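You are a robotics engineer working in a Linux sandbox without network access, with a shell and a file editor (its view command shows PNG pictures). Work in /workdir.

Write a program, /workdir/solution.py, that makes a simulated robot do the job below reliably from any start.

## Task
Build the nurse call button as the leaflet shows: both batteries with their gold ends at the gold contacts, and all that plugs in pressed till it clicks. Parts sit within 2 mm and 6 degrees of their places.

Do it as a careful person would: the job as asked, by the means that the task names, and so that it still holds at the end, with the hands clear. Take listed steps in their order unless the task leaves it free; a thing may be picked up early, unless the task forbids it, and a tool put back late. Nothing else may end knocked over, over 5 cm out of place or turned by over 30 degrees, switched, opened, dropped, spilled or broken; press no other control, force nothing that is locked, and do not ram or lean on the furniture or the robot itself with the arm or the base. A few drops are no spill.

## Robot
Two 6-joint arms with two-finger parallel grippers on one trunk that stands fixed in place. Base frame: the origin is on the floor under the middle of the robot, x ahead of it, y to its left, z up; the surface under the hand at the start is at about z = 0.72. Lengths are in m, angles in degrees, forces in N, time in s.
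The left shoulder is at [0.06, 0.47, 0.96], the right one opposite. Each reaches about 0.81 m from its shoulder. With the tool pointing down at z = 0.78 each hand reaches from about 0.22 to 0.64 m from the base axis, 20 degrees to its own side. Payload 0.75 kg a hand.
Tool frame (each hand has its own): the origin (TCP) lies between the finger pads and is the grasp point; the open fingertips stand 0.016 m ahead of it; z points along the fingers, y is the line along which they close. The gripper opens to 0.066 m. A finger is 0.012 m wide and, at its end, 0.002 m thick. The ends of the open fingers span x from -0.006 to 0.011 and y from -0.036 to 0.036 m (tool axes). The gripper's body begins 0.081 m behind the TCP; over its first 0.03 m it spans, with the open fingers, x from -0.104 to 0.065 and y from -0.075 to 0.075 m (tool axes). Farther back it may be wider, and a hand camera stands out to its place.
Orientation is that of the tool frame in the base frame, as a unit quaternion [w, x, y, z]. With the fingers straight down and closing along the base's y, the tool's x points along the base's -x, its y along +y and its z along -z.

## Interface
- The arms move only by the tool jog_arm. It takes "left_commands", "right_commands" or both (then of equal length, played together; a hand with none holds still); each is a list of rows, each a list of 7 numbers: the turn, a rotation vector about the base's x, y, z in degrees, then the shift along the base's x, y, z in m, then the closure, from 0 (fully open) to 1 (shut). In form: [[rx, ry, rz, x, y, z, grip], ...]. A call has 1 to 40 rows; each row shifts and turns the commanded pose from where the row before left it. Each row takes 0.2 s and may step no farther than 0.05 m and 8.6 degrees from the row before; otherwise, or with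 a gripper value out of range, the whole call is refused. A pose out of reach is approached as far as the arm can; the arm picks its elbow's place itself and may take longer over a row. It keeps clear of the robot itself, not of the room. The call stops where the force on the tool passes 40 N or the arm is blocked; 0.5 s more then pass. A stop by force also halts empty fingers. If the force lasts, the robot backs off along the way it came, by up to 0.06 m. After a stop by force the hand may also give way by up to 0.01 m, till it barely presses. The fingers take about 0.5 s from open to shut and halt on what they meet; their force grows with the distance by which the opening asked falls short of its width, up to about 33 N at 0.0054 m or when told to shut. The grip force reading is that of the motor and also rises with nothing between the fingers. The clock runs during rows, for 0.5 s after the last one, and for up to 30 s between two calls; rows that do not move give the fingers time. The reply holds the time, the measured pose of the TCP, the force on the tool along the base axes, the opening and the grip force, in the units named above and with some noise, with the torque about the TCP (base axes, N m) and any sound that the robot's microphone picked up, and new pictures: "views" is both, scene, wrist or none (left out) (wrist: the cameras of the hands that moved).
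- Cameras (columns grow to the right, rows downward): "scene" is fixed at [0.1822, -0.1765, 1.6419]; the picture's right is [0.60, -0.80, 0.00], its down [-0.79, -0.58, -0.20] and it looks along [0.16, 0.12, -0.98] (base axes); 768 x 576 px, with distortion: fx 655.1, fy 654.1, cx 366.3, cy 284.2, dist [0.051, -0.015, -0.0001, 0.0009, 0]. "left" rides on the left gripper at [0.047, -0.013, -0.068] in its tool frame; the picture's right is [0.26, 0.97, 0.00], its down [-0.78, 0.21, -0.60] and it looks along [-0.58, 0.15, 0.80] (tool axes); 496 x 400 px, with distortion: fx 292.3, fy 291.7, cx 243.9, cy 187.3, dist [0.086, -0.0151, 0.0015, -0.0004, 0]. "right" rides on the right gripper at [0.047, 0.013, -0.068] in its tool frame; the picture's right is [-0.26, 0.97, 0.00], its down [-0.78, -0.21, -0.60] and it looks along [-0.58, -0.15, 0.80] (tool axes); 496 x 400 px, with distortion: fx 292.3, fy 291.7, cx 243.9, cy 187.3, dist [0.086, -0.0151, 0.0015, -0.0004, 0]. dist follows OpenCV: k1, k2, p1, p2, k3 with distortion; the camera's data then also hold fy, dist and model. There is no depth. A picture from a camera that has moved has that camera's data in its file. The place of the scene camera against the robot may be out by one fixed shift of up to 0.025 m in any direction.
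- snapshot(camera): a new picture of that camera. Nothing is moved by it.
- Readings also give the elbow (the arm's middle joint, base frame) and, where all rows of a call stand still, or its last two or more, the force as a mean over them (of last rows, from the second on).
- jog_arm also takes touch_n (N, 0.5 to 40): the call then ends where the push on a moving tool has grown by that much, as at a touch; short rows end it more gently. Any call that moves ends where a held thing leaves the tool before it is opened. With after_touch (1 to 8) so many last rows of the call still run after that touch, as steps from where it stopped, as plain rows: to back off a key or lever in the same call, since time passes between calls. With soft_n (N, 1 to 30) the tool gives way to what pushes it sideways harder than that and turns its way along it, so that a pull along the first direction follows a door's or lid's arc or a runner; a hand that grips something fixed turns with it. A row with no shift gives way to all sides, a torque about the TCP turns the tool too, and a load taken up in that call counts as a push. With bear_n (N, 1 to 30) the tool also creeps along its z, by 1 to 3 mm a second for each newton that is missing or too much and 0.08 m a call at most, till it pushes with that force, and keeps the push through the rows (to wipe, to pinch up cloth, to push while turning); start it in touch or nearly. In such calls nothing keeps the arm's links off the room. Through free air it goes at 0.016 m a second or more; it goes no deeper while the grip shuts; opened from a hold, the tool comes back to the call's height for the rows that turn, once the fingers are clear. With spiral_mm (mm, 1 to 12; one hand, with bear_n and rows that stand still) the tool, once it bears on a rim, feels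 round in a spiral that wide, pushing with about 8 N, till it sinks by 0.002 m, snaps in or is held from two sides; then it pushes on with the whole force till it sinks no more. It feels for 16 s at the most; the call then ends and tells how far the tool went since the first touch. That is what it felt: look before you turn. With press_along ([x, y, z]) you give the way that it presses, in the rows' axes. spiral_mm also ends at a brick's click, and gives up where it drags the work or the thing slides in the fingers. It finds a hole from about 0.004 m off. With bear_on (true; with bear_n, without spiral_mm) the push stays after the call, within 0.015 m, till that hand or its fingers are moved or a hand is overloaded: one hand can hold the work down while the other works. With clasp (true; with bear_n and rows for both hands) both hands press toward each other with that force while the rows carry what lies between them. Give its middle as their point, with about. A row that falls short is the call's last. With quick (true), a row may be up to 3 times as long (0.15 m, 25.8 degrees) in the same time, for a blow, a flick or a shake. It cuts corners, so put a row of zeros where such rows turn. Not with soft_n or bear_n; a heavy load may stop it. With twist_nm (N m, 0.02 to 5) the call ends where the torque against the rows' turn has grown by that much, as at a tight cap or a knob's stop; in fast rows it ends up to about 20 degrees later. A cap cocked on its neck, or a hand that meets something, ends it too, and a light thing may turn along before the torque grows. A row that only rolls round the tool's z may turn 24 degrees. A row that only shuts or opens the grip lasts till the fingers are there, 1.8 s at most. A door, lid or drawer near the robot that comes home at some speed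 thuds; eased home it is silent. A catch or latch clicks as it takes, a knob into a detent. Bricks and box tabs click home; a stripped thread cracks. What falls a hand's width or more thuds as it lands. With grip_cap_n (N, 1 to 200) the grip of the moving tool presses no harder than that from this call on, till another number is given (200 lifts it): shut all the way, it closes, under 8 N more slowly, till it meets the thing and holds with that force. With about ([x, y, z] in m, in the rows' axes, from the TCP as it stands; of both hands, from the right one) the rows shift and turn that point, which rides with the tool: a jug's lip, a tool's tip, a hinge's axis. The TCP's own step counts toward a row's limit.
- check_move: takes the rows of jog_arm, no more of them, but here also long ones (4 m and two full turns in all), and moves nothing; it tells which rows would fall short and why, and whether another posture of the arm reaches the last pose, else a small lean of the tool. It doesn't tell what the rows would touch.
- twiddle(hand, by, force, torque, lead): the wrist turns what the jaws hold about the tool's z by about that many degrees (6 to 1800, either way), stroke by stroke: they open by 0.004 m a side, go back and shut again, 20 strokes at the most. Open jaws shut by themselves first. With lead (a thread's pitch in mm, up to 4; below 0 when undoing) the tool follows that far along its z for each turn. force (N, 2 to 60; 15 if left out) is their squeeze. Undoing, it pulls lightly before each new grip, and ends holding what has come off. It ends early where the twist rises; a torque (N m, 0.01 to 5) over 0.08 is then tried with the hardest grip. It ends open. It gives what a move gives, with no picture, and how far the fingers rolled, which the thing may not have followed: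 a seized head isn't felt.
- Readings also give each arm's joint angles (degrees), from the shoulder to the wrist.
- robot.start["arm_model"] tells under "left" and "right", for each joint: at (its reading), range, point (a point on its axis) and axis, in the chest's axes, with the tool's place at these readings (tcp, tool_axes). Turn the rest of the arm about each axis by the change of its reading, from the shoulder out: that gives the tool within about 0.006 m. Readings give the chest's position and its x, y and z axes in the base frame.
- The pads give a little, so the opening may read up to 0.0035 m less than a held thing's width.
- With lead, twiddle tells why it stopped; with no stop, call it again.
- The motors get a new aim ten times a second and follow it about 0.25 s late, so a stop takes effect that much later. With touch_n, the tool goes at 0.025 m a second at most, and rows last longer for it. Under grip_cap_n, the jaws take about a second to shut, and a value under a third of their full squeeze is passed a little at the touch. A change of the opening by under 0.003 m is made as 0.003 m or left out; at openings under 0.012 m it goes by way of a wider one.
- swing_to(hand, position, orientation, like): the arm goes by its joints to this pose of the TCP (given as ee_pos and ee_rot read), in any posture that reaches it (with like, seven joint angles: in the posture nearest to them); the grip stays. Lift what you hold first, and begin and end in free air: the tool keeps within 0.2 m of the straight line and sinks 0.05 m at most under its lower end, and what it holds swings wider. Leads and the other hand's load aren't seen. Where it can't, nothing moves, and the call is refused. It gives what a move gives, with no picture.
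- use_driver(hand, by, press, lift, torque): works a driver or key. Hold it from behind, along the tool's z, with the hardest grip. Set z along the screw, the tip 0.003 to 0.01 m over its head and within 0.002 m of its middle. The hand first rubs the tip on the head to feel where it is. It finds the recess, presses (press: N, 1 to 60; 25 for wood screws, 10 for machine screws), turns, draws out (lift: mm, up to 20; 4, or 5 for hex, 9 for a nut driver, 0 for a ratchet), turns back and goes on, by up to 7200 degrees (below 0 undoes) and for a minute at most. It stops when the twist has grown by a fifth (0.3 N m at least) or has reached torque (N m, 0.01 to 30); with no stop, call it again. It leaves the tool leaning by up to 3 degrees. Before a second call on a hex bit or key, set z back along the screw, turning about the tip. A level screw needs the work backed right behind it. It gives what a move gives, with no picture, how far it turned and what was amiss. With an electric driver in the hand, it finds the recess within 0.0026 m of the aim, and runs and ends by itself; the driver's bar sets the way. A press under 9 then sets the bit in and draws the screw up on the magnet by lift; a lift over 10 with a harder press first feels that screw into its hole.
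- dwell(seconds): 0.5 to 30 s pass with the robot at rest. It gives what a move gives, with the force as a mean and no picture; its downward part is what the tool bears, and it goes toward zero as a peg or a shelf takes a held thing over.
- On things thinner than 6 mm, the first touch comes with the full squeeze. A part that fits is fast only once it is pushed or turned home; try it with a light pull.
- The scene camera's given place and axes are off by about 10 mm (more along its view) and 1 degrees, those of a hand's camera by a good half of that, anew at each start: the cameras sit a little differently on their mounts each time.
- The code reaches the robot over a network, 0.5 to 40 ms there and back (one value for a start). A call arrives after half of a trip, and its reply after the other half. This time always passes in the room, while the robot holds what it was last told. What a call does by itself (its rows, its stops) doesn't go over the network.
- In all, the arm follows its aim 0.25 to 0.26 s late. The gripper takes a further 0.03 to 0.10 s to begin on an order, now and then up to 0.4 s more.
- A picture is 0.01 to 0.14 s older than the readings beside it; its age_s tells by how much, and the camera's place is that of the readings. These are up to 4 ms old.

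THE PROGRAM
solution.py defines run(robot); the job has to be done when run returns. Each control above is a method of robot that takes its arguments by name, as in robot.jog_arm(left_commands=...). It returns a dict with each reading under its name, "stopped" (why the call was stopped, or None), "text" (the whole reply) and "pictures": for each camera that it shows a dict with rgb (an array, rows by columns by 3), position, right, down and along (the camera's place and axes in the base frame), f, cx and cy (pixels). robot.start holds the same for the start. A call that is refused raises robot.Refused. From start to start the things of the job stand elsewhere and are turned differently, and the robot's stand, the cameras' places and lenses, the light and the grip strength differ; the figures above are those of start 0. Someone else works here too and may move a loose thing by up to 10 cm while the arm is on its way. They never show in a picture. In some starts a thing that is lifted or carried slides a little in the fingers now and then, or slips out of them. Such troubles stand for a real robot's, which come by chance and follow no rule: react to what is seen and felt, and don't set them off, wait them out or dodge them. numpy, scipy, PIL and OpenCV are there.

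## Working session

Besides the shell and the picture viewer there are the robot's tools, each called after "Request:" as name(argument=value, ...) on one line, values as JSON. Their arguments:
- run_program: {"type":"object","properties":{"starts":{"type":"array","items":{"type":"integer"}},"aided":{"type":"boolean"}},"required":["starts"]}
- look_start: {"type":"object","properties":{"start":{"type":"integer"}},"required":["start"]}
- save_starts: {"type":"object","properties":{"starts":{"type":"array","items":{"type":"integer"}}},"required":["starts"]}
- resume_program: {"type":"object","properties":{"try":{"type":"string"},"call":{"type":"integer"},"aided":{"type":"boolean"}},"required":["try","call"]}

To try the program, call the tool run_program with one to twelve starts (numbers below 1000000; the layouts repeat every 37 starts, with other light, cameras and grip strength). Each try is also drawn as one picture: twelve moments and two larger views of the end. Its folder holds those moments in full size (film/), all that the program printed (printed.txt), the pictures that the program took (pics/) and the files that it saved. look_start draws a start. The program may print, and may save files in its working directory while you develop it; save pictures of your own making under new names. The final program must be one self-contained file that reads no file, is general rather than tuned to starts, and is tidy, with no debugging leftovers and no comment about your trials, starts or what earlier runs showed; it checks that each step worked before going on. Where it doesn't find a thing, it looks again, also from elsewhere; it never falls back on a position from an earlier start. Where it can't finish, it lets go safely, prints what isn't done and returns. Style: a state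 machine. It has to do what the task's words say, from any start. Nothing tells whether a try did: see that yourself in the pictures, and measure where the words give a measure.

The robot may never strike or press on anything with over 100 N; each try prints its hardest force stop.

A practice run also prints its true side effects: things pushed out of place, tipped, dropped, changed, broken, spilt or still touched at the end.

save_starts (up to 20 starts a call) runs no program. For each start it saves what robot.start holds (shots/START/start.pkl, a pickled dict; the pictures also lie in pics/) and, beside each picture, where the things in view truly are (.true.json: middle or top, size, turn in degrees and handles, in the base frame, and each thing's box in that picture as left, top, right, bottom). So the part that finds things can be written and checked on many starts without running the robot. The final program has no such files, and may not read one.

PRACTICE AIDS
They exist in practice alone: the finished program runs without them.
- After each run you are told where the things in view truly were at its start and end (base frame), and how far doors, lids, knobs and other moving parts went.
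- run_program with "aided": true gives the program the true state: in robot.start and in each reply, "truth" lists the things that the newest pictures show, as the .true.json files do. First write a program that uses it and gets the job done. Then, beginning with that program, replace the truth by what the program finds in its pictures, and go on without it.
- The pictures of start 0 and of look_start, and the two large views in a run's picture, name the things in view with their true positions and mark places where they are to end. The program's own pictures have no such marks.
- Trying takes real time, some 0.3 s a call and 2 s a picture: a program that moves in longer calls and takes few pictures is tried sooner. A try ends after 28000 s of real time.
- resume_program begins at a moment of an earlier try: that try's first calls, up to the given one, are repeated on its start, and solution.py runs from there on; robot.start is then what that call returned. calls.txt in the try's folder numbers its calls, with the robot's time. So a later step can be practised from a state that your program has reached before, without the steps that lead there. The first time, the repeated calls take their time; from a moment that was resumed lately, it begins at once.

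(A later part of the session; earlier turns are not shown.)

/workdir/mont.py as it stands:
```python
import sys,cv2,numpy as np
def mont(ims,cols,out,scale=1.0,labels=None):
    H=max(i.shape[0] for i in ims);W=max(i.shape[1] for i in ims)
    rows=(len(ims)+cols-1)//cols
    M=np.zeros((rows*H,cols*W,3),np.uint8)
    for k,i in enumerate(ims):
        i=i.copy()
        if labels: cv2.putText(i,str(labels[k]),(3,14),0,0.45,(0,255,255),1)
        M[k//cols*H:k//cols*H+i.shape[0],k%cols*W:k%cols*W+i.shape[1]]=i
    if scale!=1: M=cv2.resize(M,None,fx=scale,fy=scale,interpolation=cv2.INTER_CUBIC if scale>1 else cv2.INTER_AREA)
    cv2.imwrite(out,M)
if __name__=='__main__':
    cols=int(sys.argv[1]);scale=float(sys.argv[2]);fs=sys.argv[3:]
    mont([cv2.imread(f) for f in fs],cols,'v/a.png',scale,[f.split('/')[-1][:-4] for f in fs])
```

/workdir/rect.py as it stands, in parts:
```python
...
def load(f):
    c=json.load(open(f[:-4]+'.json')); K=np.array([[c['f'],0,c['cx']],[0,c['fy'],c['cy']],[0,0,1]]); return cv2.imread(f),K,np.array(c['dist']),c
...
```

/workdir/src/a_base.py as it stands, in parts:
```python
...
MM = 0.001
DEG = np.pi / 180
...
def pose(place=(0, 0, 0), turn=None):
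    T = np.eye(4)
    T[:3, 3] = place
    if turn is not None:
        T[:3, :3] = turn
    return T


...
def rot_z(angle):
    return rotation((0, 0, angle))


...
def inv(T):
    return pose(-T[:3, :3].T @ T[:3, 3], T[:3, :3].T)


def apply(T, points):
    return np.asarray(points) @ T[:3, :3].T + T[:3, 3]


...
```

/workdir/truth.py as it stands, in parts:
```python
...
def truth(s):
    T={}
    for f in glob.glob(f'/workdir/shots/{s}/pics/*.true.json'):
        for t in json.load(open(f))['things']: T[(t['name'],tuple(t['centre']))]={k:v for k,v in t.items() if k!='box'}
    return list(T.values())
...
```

```bash
cd /workdir && grep "#220\|#150\|#173" runs/008_start31/log.txt | cut -c1-600; python3 - <<'E'
import pickle,numpy as np
s=pickle.load(open('shots/0/start.pkl','rb'))
print([k for k in s]); print(s['arm_model']['left']['range'], s['arm_model']['right']['range']); print(s['text'][:1500])
E
grep -v "^ *[0-9]* *v[0-9]* .* ok" runs/008_start8/log.txt | grep "==\|#\|result\|closed\|BAD\|TROU" | cut -c1-170 | head -70
```

```text
 194    #150 None [] ["left hand out of reach, approached as far as the arm can: row 23 (row 23: the arm would meet the robot's body; short by 0.01 m and 0.0 degrees)"]
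 221    #173 None [] ['left hand out of reach, approached as far as the arm can: row 25 (row 25: joint 2 at its end (1 is at the shoulder); short by 0.01 m and 6.0 degrees)']
 274    #220 stopped in row 3 (left hand): the force on the tool passed its limit at 40 N (the readings are from after the stop); the commanded pose is now the measured one [] []
['stopped', 'text', 'clock', 'left_ee_pos', 'left_ee_rot', 'left_force', 'left_wrist_torque', 'left_finger_gap', 'left_gripper_force', 'left_joint angles', 'left_elbow', 'right_ee_pos', 'right_ee_rot', 'right_force', 'right_wrist_torque', 'right_finger_gap', 'right_gripper_force', 'right_joint angles', 'right_elbow', 'chest position', 'chest axes', 'pictures', 'arm_model']
[[-175.0, 175.0], [-104.0, 70.0], [0.0, 0.0], [2.0, 178.0], [-175.0, 175.0], [-105.0, 126.0], [-175.0, 175.0]] [[-175.0, 175.0], [-104.0, 70.0], [0.0, 0.0], [2.0, 178.0], [-175.0, 175.0], [-105.0, 126.0], [-175.0, 175.0]]
clock: 0.0
left_ee_pos: [0.348, 0.0578, 0.9833]
left_ee_rot: [-0.005, 0.002, 1.0, 0.009]
left_force: [0.2, -0.4, 0.2]
left_wrist_torque: [0.03, 0.01, 0.03]
left_finger_gap: 0.066
left_gripper_force: 0.1
left_joint angles: [55.0, 31.4, 0.0, 59.0, 0.0, 90.8, 54.8]
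left_elbow: [0.1791, 0.3001, 1.185]
right_ee_pos: [0.3761, -0.3108, 1.0461]
right_ee_rot: [-0.009, -0.001, 1.0, -0.005]
right_force: [0.2, 0.9, -0.2]
right_wrist_torque: [-0.02, 0.01, 0.02]
right_finger_gap: 0.066
right_gripper_force: 0.0
right_joint angles: [26.8, -0.2, 0.0, 92.9, 0.0, 88.5, 26.6]
right_elbow: [0.1122, -0.444, 1.2599]
chest position: [0.0001, -0.0, 0.9598]
chest axes: [[1.0, -0.0004, 0.0], [0.0004, 1.0, 0.0], [0.0, 0.0, 1.0]]
  11    v3 circuit board BAD 74/150 s2.7 [-1.3  1.1 -0.5] [-0.1  0.6  0.1]
  14    v4 back BAD 150/174 s6.0 [-0.1 -5.6  0.4] [-0.4 -0.2 -0.2]
  27    v6 back BAD 166/340 s2.4 [-1.2  1.4  0.2] [-0.2 -0.   0.2]
  31    v7 back BAD 143/333 s0.7 [0.3 0.3 0. ] [-0.1  0.   0.1]
  36 == circuit board left cost 1.8 tool z [ 0.1 -0.  -1. ] w 0.036000000000000004
  42    v8 work board BAD 0/39 s0.0 [ 0. -0. -0.] [-0. -0.  0.]
  44    v9 work board BAD 0/27 s0.0 [ 0. -0. -0.] [-0.  0. -0.]
  51  closed 0.0349 [ 0.7 -0.1 -0.2] [-0.1 -0.1 -0.2]
  51    v10 work board BAD 0/21 s0.0 [-0.  0.  0.] [-0. -0.  0.]
  53    v11 work board BAD 0/23 s0.0 [-0. -0. -0.] [0. 0. 0.]
  89  result [-0.  -0.  -0.4] [ 0.8  0.2 -0.4] [([0.51, 0.045, 0.743], -90.0, 0)]
 120  result [-0.4  0.   0.4] [ 0.4 -2.  -0.3]
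 120 == buzzer left cost 0.4 tool z [ 0.1  0.1 -1. ] w 0.016
 142  closed 0.0146 [-0.6 -0.6  0.6] [0.1 0.2 0. ]
 184    v22 work board BAD 8/9 s0.9 [-0.3  0.3 -0.1] [0.2 0.1 0.1]
 184  result [ 0.6 -0.3 -0.6] [-2.4 -2.3 -0. ] [([0.509, 0.056, 0.747], -60.0, 0)]
 205  result [ 1.  -0.2 -0.3] [ 0.3 -4.3 -0. ]
 205 == lamp left cost 0.5 tool z [-0.1 -0.1 -1. ] w 0.013000000000000001
 229  closed 0.0121 [-0.3  0.8 -0.5] [ 0.  -0.1 -0. ]
 239    v29 work board BAD 9/9 s1.5 [-0.4  0.3 -0.3] [ 0.3  0.1 -0.2]
 266  result [-1.4  1.4  1.8] [ 1.4 -0.  -0. ] [([0.509, 0.08, 0.748], 90.0, 5)]
 290  result [-1.5  1.4  1.5] [ 3.2  1.  -0.1]
 290 == radio left cost 4.1 tool z [-0.5 -0.  -0.8] w 0.02
 306  closed 0.0193 [-0.1  0.4  0.2] [ 0.  0. -0.]
 351  result [ 0.   0.2 -1.7] [-0.6 -0.1 -5.1] [([0.504, 0.005, 0.747], 85.0, 1)]
 382  result [-0.2  0.1  1.8] [-3.7  1.1 -2.8]
 382 == switch left cost 2.1 tool z [ 0.4  0.  -0.9] w 0.014
 409  closed 0.0131 [0.1 1.1 0.7] [-0.2  0.   0.1]
 446    v46 work board BAD 9/10 s3.1 [2.  0.4 0.5] [ 0.2 -0.6 -0.4]
 446  result [ 0.2 -0.  -1.3] [-0.4  0.6 -3.3] [([0.511, 0.028, 0.748], -94.0, 0)]
 473  result [0.6 0.2 1.1] [ 0.1 -1.4 -2.5]
 473 == battery right cost 1.4 tool z [ 0. -0. -1.] w 0.014
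 499  closed 0.0128 [ 1.4 -0.5  1.1] [-0.1 -0.4 -0.1]
 542  result [ 0.   0.9 -2.3] [ 0.6 -0.  -1.6] [([0.508, -0.13, 0.736], 96.0, 9)]
 563    v55 back BAD 212/356 s6.7 [-1.2  1.2 -1. ] [ 0.2  0.3 -0.6]
 563  result [-1.   2.8 -2.3] [ 0.5 -0.  -0.7]
 563 == battery right cost 0.6 tool z [-0. -0. -1.] w 0.014
 587  closed 0.0128 [0.7 0.4 0.5] [ 0.  -0.3 -0.1]
 589    v59 work board BAD 9/9 s0.9 [ 0.1 -0.   0. ] [-0.1 -0.   0.1]
 593    #440 stopped in row 12 (right hand): the held thing left the tool; the commanded pose is now the measured one [] []
 593 TROUBLE the right arm was stopped: stopped in row 12 (right hand): the held thing left the tool; the commanded pose is now the measured one
 596 == cover left cost 2.7 tool z [ 0.4  0.  -0.9] w 0.058
 621  closed 0.0574 [-0.1 -0.7  0.6] [ 0.1  0.1 -0. ]
 660  result [-0.2  0.5 -0.4] [ 0.3  0.1 -0.2] [([0.509, 0.016, 0.748], -90.0, 0)]
 692  result [-1.  -0.  -1.5] [ 0.4 -0.  -0.2]
 692 == lens left cost 0.4 tool z [ 0.1  0.1 -1. ] w 0.018000000000000002
 714  closed 0.0166 [ 2.3 -2.8  2.3] [-0.5 -0.6  0. ]
 720    v72 work board BAD 8/22 s5.3 [ 1.1 -0.7  0.4] [-0.6  0.1  1.2]
 750  result [ 1.1 -0.9 -3.6] [ 1.7 -2.2 -0.1] [([0.509, 0.08, 0.764], -92.0, 0)]
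 772  result [ 0.8 -0.7 -2.8] [-1.4 -1.   0.1]
 772 == key left cost 4.3 tool z [-0.   0.4 -0.9] w 0.036000000000000004
 795  closed 0.0344 [0.4 0.4 0.9] [-0.3 -0.1  0.3]
 834  result [0.  0.  1.4] [ 0.2 -0.3 -0. ] [([0.51, 0.027, 0.764], -88.0, 0)]
 857  result [-0.3  0.   1.8] [-0.5  0.3  0. ]
```

```bash
cd /workdir && grep -v "^ *[0-9]* *v[0-9]* " runs/008_start13/log.txt | sed -n '/== buzzer/,/== lamp/p' | cut -c1-120 | head -24; awk '$2>125 && $2<160' runs/008_start13/calls.txt | tr '\n' ';' | cut -c1-900; ls runs/008_start13
```

```text
 119 == buzzer left cost 0.0 tool z [ 0.  0. -1.] w 0.016
 129  settle above [ 1.6 -3.5 -2.4] -> [0.  0.3 0.5] [0.1 0.1 0.1] 3
 134  settle grasp [0.2 0.3 0.8] -> [-0.2  0.2  0.4] [ 0.2  0.  -0.4] 4
 136  closed 0.0148 [0.3 0.6 0.2] [ 0.1 -0.   0.1]
 138  in hand [-0.   0.2  1.1] [1.3 3.7 0.6] 0.0148
 147  settle high [ -0.6   0.6 -15.4] -> [0.6 0.6 0.6] [-0.1  0.   0. ] 4
 148  in hand [-0.   0.2  1.3] [1.6 4.  0.5] 0.0148
 154  settle entry [ 0.9 -1.1 -0.2] -> [ 0.9 -0.3  0.2] [-0.1 -0.3  0.1] 6
 155    h6.0 [-0.1 -1.   7.1] [-0.1 -0.2 -0. ] F [-0.4  0.9  1.5] 0.0148
 156    h4.0 [-1.9 -0.7  3.4] [-0.   0.1 -0. ] F [-2.6  2.4  5. ] 0.0148
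 157    h2.0 [ 0.7 -0.   3.4] [-0.1 -0.4  0.1] F [-5.8  6.2  6.6] 0.0148
 158    h0.0 [ 0.9 -0.2  2.9] [ 0.  -0.   0.1] F [-11.   13.1   9.2] 0.0148
 159    F3 [ 1.  -0.5  2.1] [-0.1  0.   0.2] F [-7.7  9.6 12.5] 0.0148
 160    F6 [ 0.9 -0.2  0.3] [-0.   0.2  0.4] F [-9.  11.5 13.4] 0.0148
 162    F10 [ 0.8 -0.3 -2.7] [-0.2  0.6  0.7] F [-5.   6.8 14.7] 0.0148
 163    F14 [ 0.8 -0.3 -2.9] [-0.1  0.6  0.7] F [-2.1  3.  17.2] 0.0148
 164    F18 [ 0.9 -0.3 -3. ] [-0.2  0.7  0.7] F [-1.1  2.1 20.8] 0.0148
 165    F22 [ 0.8 -0.3 -3.1] [-0.4  0.9  1. ] F [-2.8  4.3 23.2] 0.0148
 166    F26 [ 1.  -0.4 -3.4] [-0.6  1.1  1.2] F [ 0.2  1.2 26.7] 0.0148
 167    F30 [ 0.   0.1 -6. ] [-0.7  1.5  1.6] F [-1.9  3.8 27.9] 0.015
 168    relaxed [-0.7  0.  -5.7] [-0.6  1.6  1.6] F [-6.3  6.6  2.4] 0.0148
 174  result [-0.4  0.3 -1.6] [0.9 2.4 0. ] [([0.411, 0.054, 0.747], 103.0, 0)]
 180  settle press [-0.   2.4 -7. ] -> [ 0.5 -0.2  0.5] [-0.2 -0.1  0.1] 3
 182    tip F3 [-0.1 -0.7 -0.2] [-0.2 -0.1  0.1] F [ 5.2 -6.1 10.1]
88 125.9 s jog_arm;89 126.0 s snapshot;90 127.0 s jog_arm;91 128.0 s jog_arm;92 128.9 s jog_arm;93 130.3 s jog_arm;94 131.2 s jog_arm;95 132.2 s jog_arm;96 133.1 s jog_arm;97 134.1 s jog_arm;98 136.2 s jog_arm;99 136.2 s snapshot;100 138.3 s jog_arm;101 138.3 s snapshot;102 142.7 s jog_arm;103 142.7 s snapshot;104 143.8 s jog_arm;105 144.7 s jog_arm;106 145.7 s jog_arm;107 146.6 s jog_arm;108 147.8 s jog_arm;109 147.8 s snapshot;110 148.9 s jog_arm;111 149.8 s jog_arm;112 150.8 s jog_arm;113 151.7 s jog_arm;114 152.7 s jog_arm;115 153.6 s jog_arm;116 154.8 s jog_arm;117 155.9 s jog_arm;118 157.1 s jog_arm;119 158.2 s jog_arm;120 159.4 s jog_arm;
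calls.txt
film
film.png
log.txt
pics
printed.txt
shots.pkl
solution.py
```

```bash
cd /workdir && cat > solution.py <<'E'
import numpy as np
def run(robot):
    L=open('log.txt','w')
    known=('clock','left_','right_','chest')
    def show(tag,r):
        print(tag,r['left_ee_pos'],r['left_force'],r['left_finger_gap'],[k for k in r if not k.startswith(known) and k not in('stopped','text','pictures','truth')],[l[:300] for l in r['text'].split('\n') if not l.startswith(known) and not l.startswith('truth')],[(t['centre'],t['tilt']) for t in r.get('truth') or [] if 'buzz' in t['name']],file=L,flush=True)
    g=1-.009/.066
    z=[0,0,0,0,0,0,g]
    show('start',robot.start)
    for k in range(12):
        show('down',robot.jog_arm(left_commands=[[0,0,0,0,0,-.002,g],z,z],views='wrist' if k in(3,11) else 'none'))
    for F in (15,25,30):
        show('bear%d'%F,robot.jog_arm(left_commands=[z]*6,bear_n=F,views='none'))
    for k in range(14):
        show('up',robot.jog_arm(left_commands=[[0,0,0,0,0,.004,g],z,z],views='wrist' if k==13 else 'none'))
E
```

```text
(no output)
```

Request:
resume_program(try="008_start13", call=119, aided=true)

```text
start 13: the program ran to its end; ended at 193 s after 29 calls; force stops 1, the hardest at 40 N; side effects: nc buzzer is still touched; picture: runs/010_start13/film.png
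truly, at the start (base frame, m): circuit board middle [0.445, 0.2, 0.741], turned -90.0 degrees; signal lamp middle [0.282, 0.145, 0.736], turned -162.0 degrees; round buzzer middle [0.305, 0.177, 0.735], turned 97.0 degrees; push switch middle [0.345, 0.111, 0.736], turned 25.0 degrees; radio module middle [0.239, 0.13, 0.735], turned -170.0 degrees; battery cell middle [0.279, -0.169, 0.736], turned 41.0 degrees; battery cell middle [0.339, -0.121, 0.736], turned -77.0 degrees; call unit cover middle [0.29, 0.015, 0.742], turned -90.0 degrees; round call key middle [0.361, -0.185, 0.737], turned -23.0 degrees; lamp lens middle [0.356, -0.235, 0.737], turned -112.0 degrees; call unit back middle [0.41, 0.015, 0.739], turned -90.0 degrees; purple work board middle [0.36, 0.015, 0.728], turned -90.0 degrees; call button leaflet middle [0.595, 0.015, 0.853], turned -90.0 degrees
truly, at the end (base frame, m): circuit board middle [0.409, 0.045, 0.786], turned -90.0 degrees; signal lamp middle [0.282, 0.145, 0.736], turned -162.0 degrees; round buzzer middle [0.409, 0.056, 0.791], turned 99.0 degrees; push switch middle [0.345, 0.11, 0.736], turned 25.0 degrees; radio module middle [0.239, 0.13, 0.735], turned -170.0 degrees; battery cell middle [0.28, -0.17, 0.736], turned 41.0 degrees; battery cell middle [0.34, -0.121, 0.736], turned -77.0 degrees; call unit cover middle [0.29, 0.015, 0.742], turned -90.0 degrees; round call key middle [0.361, -0.186, 0.737], turned -23.0 degrees; lamp lens middle [0.356, -0.236, 0.737], turned -112.0 degrees; call unit back middle [0.41, 0.015, 0.739], turned -90.0 degrees; purple work board middle [0.36, 0.014, 0.728], turned -90.0 degrees; call button leaflet middle [0.595, 0.015, 0.853], turned -90.0 degrees
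```

```bash
cd /workdir && cut -c1-260 runs/010_start13/log.txt | sed 's/\[\] \[\] \[\]//'; cat runs/010_start13/printed.txt | head
```

```text
start [0.4134, 0.0515, 0.7655] [-8.2, 10.5, 7.8] 0.0148 ["left joints allow a turn about the tool's z of", 'arm_model'] ["left joints allow a turn about the tool's z of: [180.0, -160.0]"] [([0.411, 0.054, 0.752], 3)]
down [0.4141, 0.0508, 0.7647] [-10.9, 12.4, 10.3] 0.0148 ["left joints allow a turn about the tool's z of"] ["left joints allow a turn about the tool's z of: [180.0, -160.0]"] [([0.411, 0.054, 0.752], 1)]
down [0.4142, 0.0507, 0.7642] [-10.4, 10.5, 11.6] 0.0148 ["left joints allow a turn about the tool's z of"] ["left joints allow a turn about the tool's z of: [180.0, -160.0]"] [([0.411, 0.053, 0.751], 1)]
down [0.4142, 0.0505, 0.7628] [-8.8, 10.1, 13.0] 0.0148 ["left joints allow a turn about the tool's z of"] ["left joints allow a turn about the tool's z of: [180.0, -160.0]"] [([0.411, 0.053, 0.75], 1)]
down [0.4143, 0.0505, 0.7624] [-8.9, 10.7, 14.3] 0.0148 ["left joints allow a turn about the tool's z of"] ["left joints allow a turn about the tool's z of: [180.0, -160.0]"] [([0.411, 0.053, 0.749], 2)]
down [0.4144, 0.0504, 0.7595] [-5.3, 5.8, 12.6] 0.0147 ["left joints allow a turn about the tool's z of", 'heard'] ["left joints allow a turn about the tool's z of: [180.0, -160.0]", 'heard: snap'] [([0.411, 0.053, 0.747], 3)]
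down [0.4145, 0.0504, 0.7595] [-6.9, 7.5, 14.3] 0.0147 ["left joints allow a turn about the tool's z of"] ["left joints allow a turn about the tool's z of: [180.0, -160.0]"] [([0.411, 0.053, 0.747], 3)]
down [0.4146, 0.0503, 0.7593] [-12.6, 14.3, 17.3] 0.0147 ["left joints allow a turn about the tool's z of"] ["left joints allow a turn about the tool's z of: [180.0, -160.0]"] [([0.411, 0.053, 0.747], 3)]
down [0.4148, 0.0503, 0.7592] [-9.8, 10.7, 19.3] 0.0147 ["left joints allow a turn about the tool's z of"] ["left joints allow a turn about the tool's z of: [180.0, -160.0]"] [([0.411, 0.053, 0.747], 3)]
down [0.415, 0.0501, 0.759] [-10.3, 12.1, 21.0] 0.0147 ["left joints allow a turn about the tool's z of"] ["left joints allow a turn about the tool's z of: [180.0, -160.0]"] [([0.412, 0.053, 0.747], 3)]
down [0.4153, 0.0498, 0.7577] [-11.7, 12.9, 21.9] 0.0147 ["left joints allow a turn about the tool's z of"] ["left joints allow a turn about the tool's z of: [180.0, -160.0]"] [([0.412, 0.053, 0.747], 2)]
down [0.4159, 0.0494, 0.7567] [-9.7, 10.4, 20.3] 0.0148 ["left joints allow a turn about the tool's z of"] ["left joints allow a turn about the tool's z of: [180.0, -160.0]"] [([0.412, 0.053, 0.747], 2)]
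down [0.4162, 0.0491, 0.7558] [-6.7, 7.6, 21.0] 0.0148 ["left joints allow a turn about the tool's z of"] ["left joints allow a turn about the tool's z of: [180.0, -160.0]"] [([0.412, 0.053, 0.747], 1)]
bear15 [0.4162, 0.0491, 0.7558] [-3.2, 2.6, 16.6] 0.0148 ["left joints allow a turn about the tool's z of"] ["left joints allow a turn about the tool's z of: [180.0, -160.0]"] [([0.412, 0.053, 0.747], 1)]
bear25 [0.4166, 0.0489, 0.7553] [-13.8, 16.1, 26.1] 0.0148 ["left joints allow a turn about the tool's z of"] ["left joints allow a turn about the tool's z of: [180.0, -160.0]"] [([0.412, 0.053, 0.747], 1)]
bear30 [0.4161, 0.049, 0.7555] [-1.3, 0.7, 3.9] 0.0148 ["left joints allow a turn about the tool's z of", 'stops so far', 'stopped in row 5 (left hand)'] ["left joints allow a turn about the tool's z of: [180.0, -160.0]", 'stops so far: 1, the hardest at 40 N'
up [0.4159, 0.0491, 0.7557] [3.8, -4.8, -1.6] 0.0148 ["left joints allow a turn about the tool's z of", 'stops so far'] ["left joints allow a turn about the tool's z of: [180.0, -160.0]", 'stops so far: 1, the hardest at 40 N'] [([0.411, 0.053, 0.747], 2)]
up [0.4148, 0.0505, 0.7556] [1.8, -2.2, -1.7] 0.0148 ["left joints allow a turn about the tool's z of", 'stops so far'] ["left joints allow a turn about the tool's z of: [180.0, -160.0]", 'stops so far: 1, the hardest at 40 N'] [([0.41, 0.055, 0.747], 2)]
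up [0.4142, 0.0508, 0.7572] [4.3, -6.2, -5.1] 0.0148 ["left joints allow a turn about the tool's z of", 'stops so far'] ["left joints allow a turn about the tool's z of: [180.0, -160.0]", 'stops so far: 1, the hardest at 40 N'] [([0.409, 0.055, 0.749], 2)]
up [0.4137, 0.0508, 0.7595] [1.5, -2.8, -5.2] 0.0148 ["left joints allow a turn about the tool's z of", 'stops so far'] ["left joints allow a turn about the tool's z of: [180.0, -160.0]", 'stops so far: 1, the hardest at 40 N'] [([0.409, 0.055, 0.751], 2)]
up [0.4138, 0.0508, 0.7636] [1.7, -2.9, -5.9] 0.0148 ["left joints allow a turn about the tool's z of", 'stops so far'] ["left joints allow a turn about the tool's z of: [180.0, -160.0]", 'stops so far: 1, the hardest at 40 N'] [([0.409, 0.055, 0.755], 2)]
up [0.4134, 0.0507, 0.7667] [1.6, -2.5, -4.4] 0.0148 ["left joints allow a turn about the tool's z of", 'stops so far'] ["left joints allow a turn about the tool's z of: [180.0, -160.0]", 'stops so far: 1, the hardest at 40 N'] [([0.409, 0.055, 0.758], 3)]
up [0.4135, 0.051, 0.7721] [3.1, -4.9, -4.2] 0.0148 ["left joints allow a turn about the tool's z of", 'stops so far'] ["left joints allow a turn about the tool's z of: [180.0, -160.0]", 'stops so far: 1, the hardest at 40 N'] [([0.409, 0.055, 0.763], 3)]
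up [0.4128, 0.0517, 0.7745] [-0.5, 0.6, -4.5] 0.0148 ["left joints allow a turn about the tool's z of", 'stops so far'] ["left joints allow a turn about the tool's z of: [180.0, -160.0]", 'stops so far: 1, the hardest at 40 N'] [([0.408, 0.056, 0.766], 3)]
up [0.4125, 0.052, 0.7783] [-0.2, -1.0, -4.5] 0.0148 ["left joints allow a turn about the tool's z of", 'stops so far'] ["left joints allow a turn about the tool's z of: [180.0, -160.0]", 'stops so far: 1, the hardest at 40 N'] [([0.408, 0.057, 0.77], 3)]
up [0.4134, 0.0512, 0.7838] [1.5, -3.6, -5.2] 0.0148 ["left joints allow a turn about the tool's z of", 'stops so far'] ["left joints allow a turn about the tool's z of: [180.0, -160.0]", 'stops so far: 1, the hardest at 40 N'] [([0.409, 0.056, 0.775], 3)]
up [0.4132, 0.0516, 0.7862] [-0.3, -0.5, -4.5] 0.0148 ["left joints allow a turn about the tool's z of", 'stops so far'] ["left joints allow a turn about the tool's z of: [180.0, -160.0]", 'stops so far: 1, the hardest at 40 N'] [([0.408, 0.056, 0.778], 3)]
up [0.4131, 0.0519, 0.7905] [-1.2, -0.7, -4.0] 0.0148 ["left joints allow a turn about the tool's z of", 'stops so far'] ["left joints allow a turn about the tool's z of: [180.0, -160.0]", 'stops so far: 1, the hardest at 40 N'] [([0.408, 0.056, 0.782], 3)]
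up [0.4141, 0.0505, 0.7958] [1.6, -2.4, -4.0] 0.0148 ["left joints allow a turn about the tool's z of", 'stops so far'] ["left joints allow a turn about the tool's z of: [180.0, -160.0]", 'stops so far: 1, the hardest at 40 N'] [([0.409, 0.055, 0.787], 3)]
up [0.414, 0.0507, 0.7991] [-0.6, -0.1, -3.4] 0.0148 ["left joints allow a turn about the tool's z of", 'stops so far'] ["left joints allow a turn about the tool's z of: [180.0, -160.0]", 'stops so far: 1, the hardest at 40 N'] [([0.409, 0.056, 0.791], 3)]
```

View /workdir/start0/pics/000_scene.png

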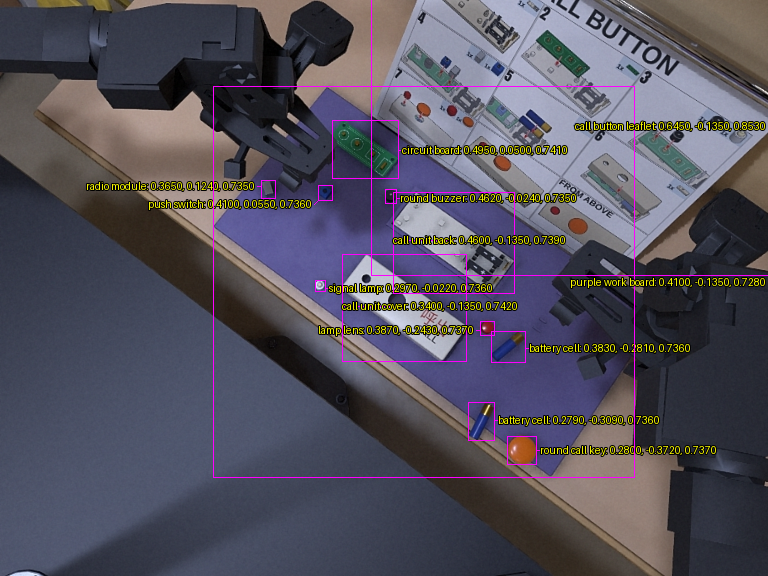

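```bash
cd /workdir && cat truth.py && cat > t3.py <<'E'
from dev import *
from truth import truth
Z={'circuit board':.741,'signal lamp':.736,'round buzzer':.735,'push switch':.736,'radio module':.735,'battery cell':.736,'call unit cover':.742,'round call key':.737,'lamp lens':.737}
for s in range(37):
    T=truth(s); b=[t for t in T if 'back' in t['name']][0]; U=pose((*b['centre'][:2],.729),rot_z(b['yaw']*DEG)); o=[]
    for t in T:
        if t['name'] in Z:
            u=apply(inv(U),t['centre'])/MM; ab=abs(t['centre'][2]-Z[t['name']])>.0015 or (t['tilt']>8 and 'batt' not in t['name'])
            if ab or t['centre'][0]<.235: o.append('%s%s(%d,%d|%d,%d,%d y%d t%d)'%('*'*bool(ab),t['name'].split()[-1 if 'batt' not in t['name'] and 'radio' not in t['name'] else 0],t['centre'][0]*1e3,t['centre'][1]*1e3,*u,t['yaw'],t['tilt']))
    print(s,'B(%d,%d,%d)'%(b['centre'][0]*1e3,b['centre'][1]*1e3,b['yaw']),len(T),*o)
E
python3 t3.py
```

```text
import json,glob,pickle
def truth(s):
    T={}
    for f in glob.glob(f'/workdir/shots/{s}/pics/*.true.json'):
        for t in json.load(open(f))['things']: T[(t['name'],tuple(t['centre']))]={k:v for k,v in t.items() if k!='box'}
    return list(T.values())
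def table(ss): return 'TRUTH='+repr({round(pickle.load(open(f'/workdir/shots/{s}/start.pkl','rb'))['left_ee_pos'][0],4):truth(s) for s in ss})
0 B(460,-135,-90) 13
1 B(510,-135,-90) 12 *radio(318,-110|-25,-192,2 y90 t39)
2 B(510,-35,-90) 13
3 B(510,-35,-90) 13 *key(324,-337|302,-186,4 y-108 t27)
4 B(460,15,-90) 13
5 B(491,88,-45) 13 lamp(226,107|-200,-173,7 y164 t0)
6 B(510,15,-90) 13 *battery(311,-37|51,-199,-2 y93 t117) *lens(333,-290|304,-177,0 y179 t90)
7 B(560,15,-90) 13 *lamp(388,337|-322,-172,-3 y-130 t90) *radio(361,253|-238,-199,-3 y12 t90)
8 B(510,15,-90) 13
9 B(510,-85,-90) 13
10 B(460,-85,-90) 13
11 B(510,-35,-90) 13 *lamp(316,45|-80,-194,-3 y-93 t90) *lens(325,-371|335,-185,0 y177 t90)
12 B(460,-35,-90) 13 *lamp(553,212|-247,93,-3 y82 t90)
13 B(410,15,-90) 13
14 B(510,-135,-90) 13
15 B(510,65,-90) 13 *lamp(316,315|-250,-194,-2 y-130 t0) *lens(305,155|-90,-205,1 y-69 t121)
16 B(460,-85,-90) 13
17 B(460,-85,-90) 13
18 B(460,15,-90) 13 *lens(260,-119|133,-200,0 y-90 t90)
19 B(510,15,-90) 13
20 B(460,-135,-90) 13 *lamp(267,135|-270,-193,-2 y-176 t0) *key(264,11|-146,-196,4 y137 t29)
21 B(510,15,-90) 13
22 B(510,15,-90) 13
23 B(460,15,-90) 13
24 B(410,-85,-90) 13
25 B(491,18,-45) 13 *radio(293,-60|-84,-195,-3 y-89 t90) *key(443,-211|127,-195,4 y3 t28)
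26 B(510,15,-90) 13 *lamp(351,313|-298,-159,-2 y134 t0) *key(315,-219|233,-195,4 y-51 t31) *lens(609,-220|234,98,0 y-88 t90)
27 B(560,65,-90) 12 *lamp(387,395|-330,-173,-2 y-163 t86)
28 B(510,-35,-90) 13
29 B(510,15,-90) 13 *radio(312,28|-13,-198,-3 y66 t180)
30 B(510,-85,-90) 13 *lens(303,-115|29,-207,0 y88 t90)
31 B(360,-35,-90) 13 lamp(222,211|-246,-137,7 y91 t0) battery(198,-187|151,-161,7 y-9 t0)
32 B(560,-35,-90) 12 *radio(355,136|-171,-205,-3 y1 t90) *key(365,-305|269,-195,4 y-108 t31)
33 B(460,-135,-90) 13 *radio(267,39|-174,-193,-3 y-52 t90) *key(264,-92|-43,-196,4 y-79 t30)
34 B(560,-85,-90) 12 *lens(360,-126|40,-200,0 y-89 t90)
35 B(510,15,-90) 13
36 B(460,15,-90) 13 *key(265,-256|270,-195,4 y-122 t31)
```

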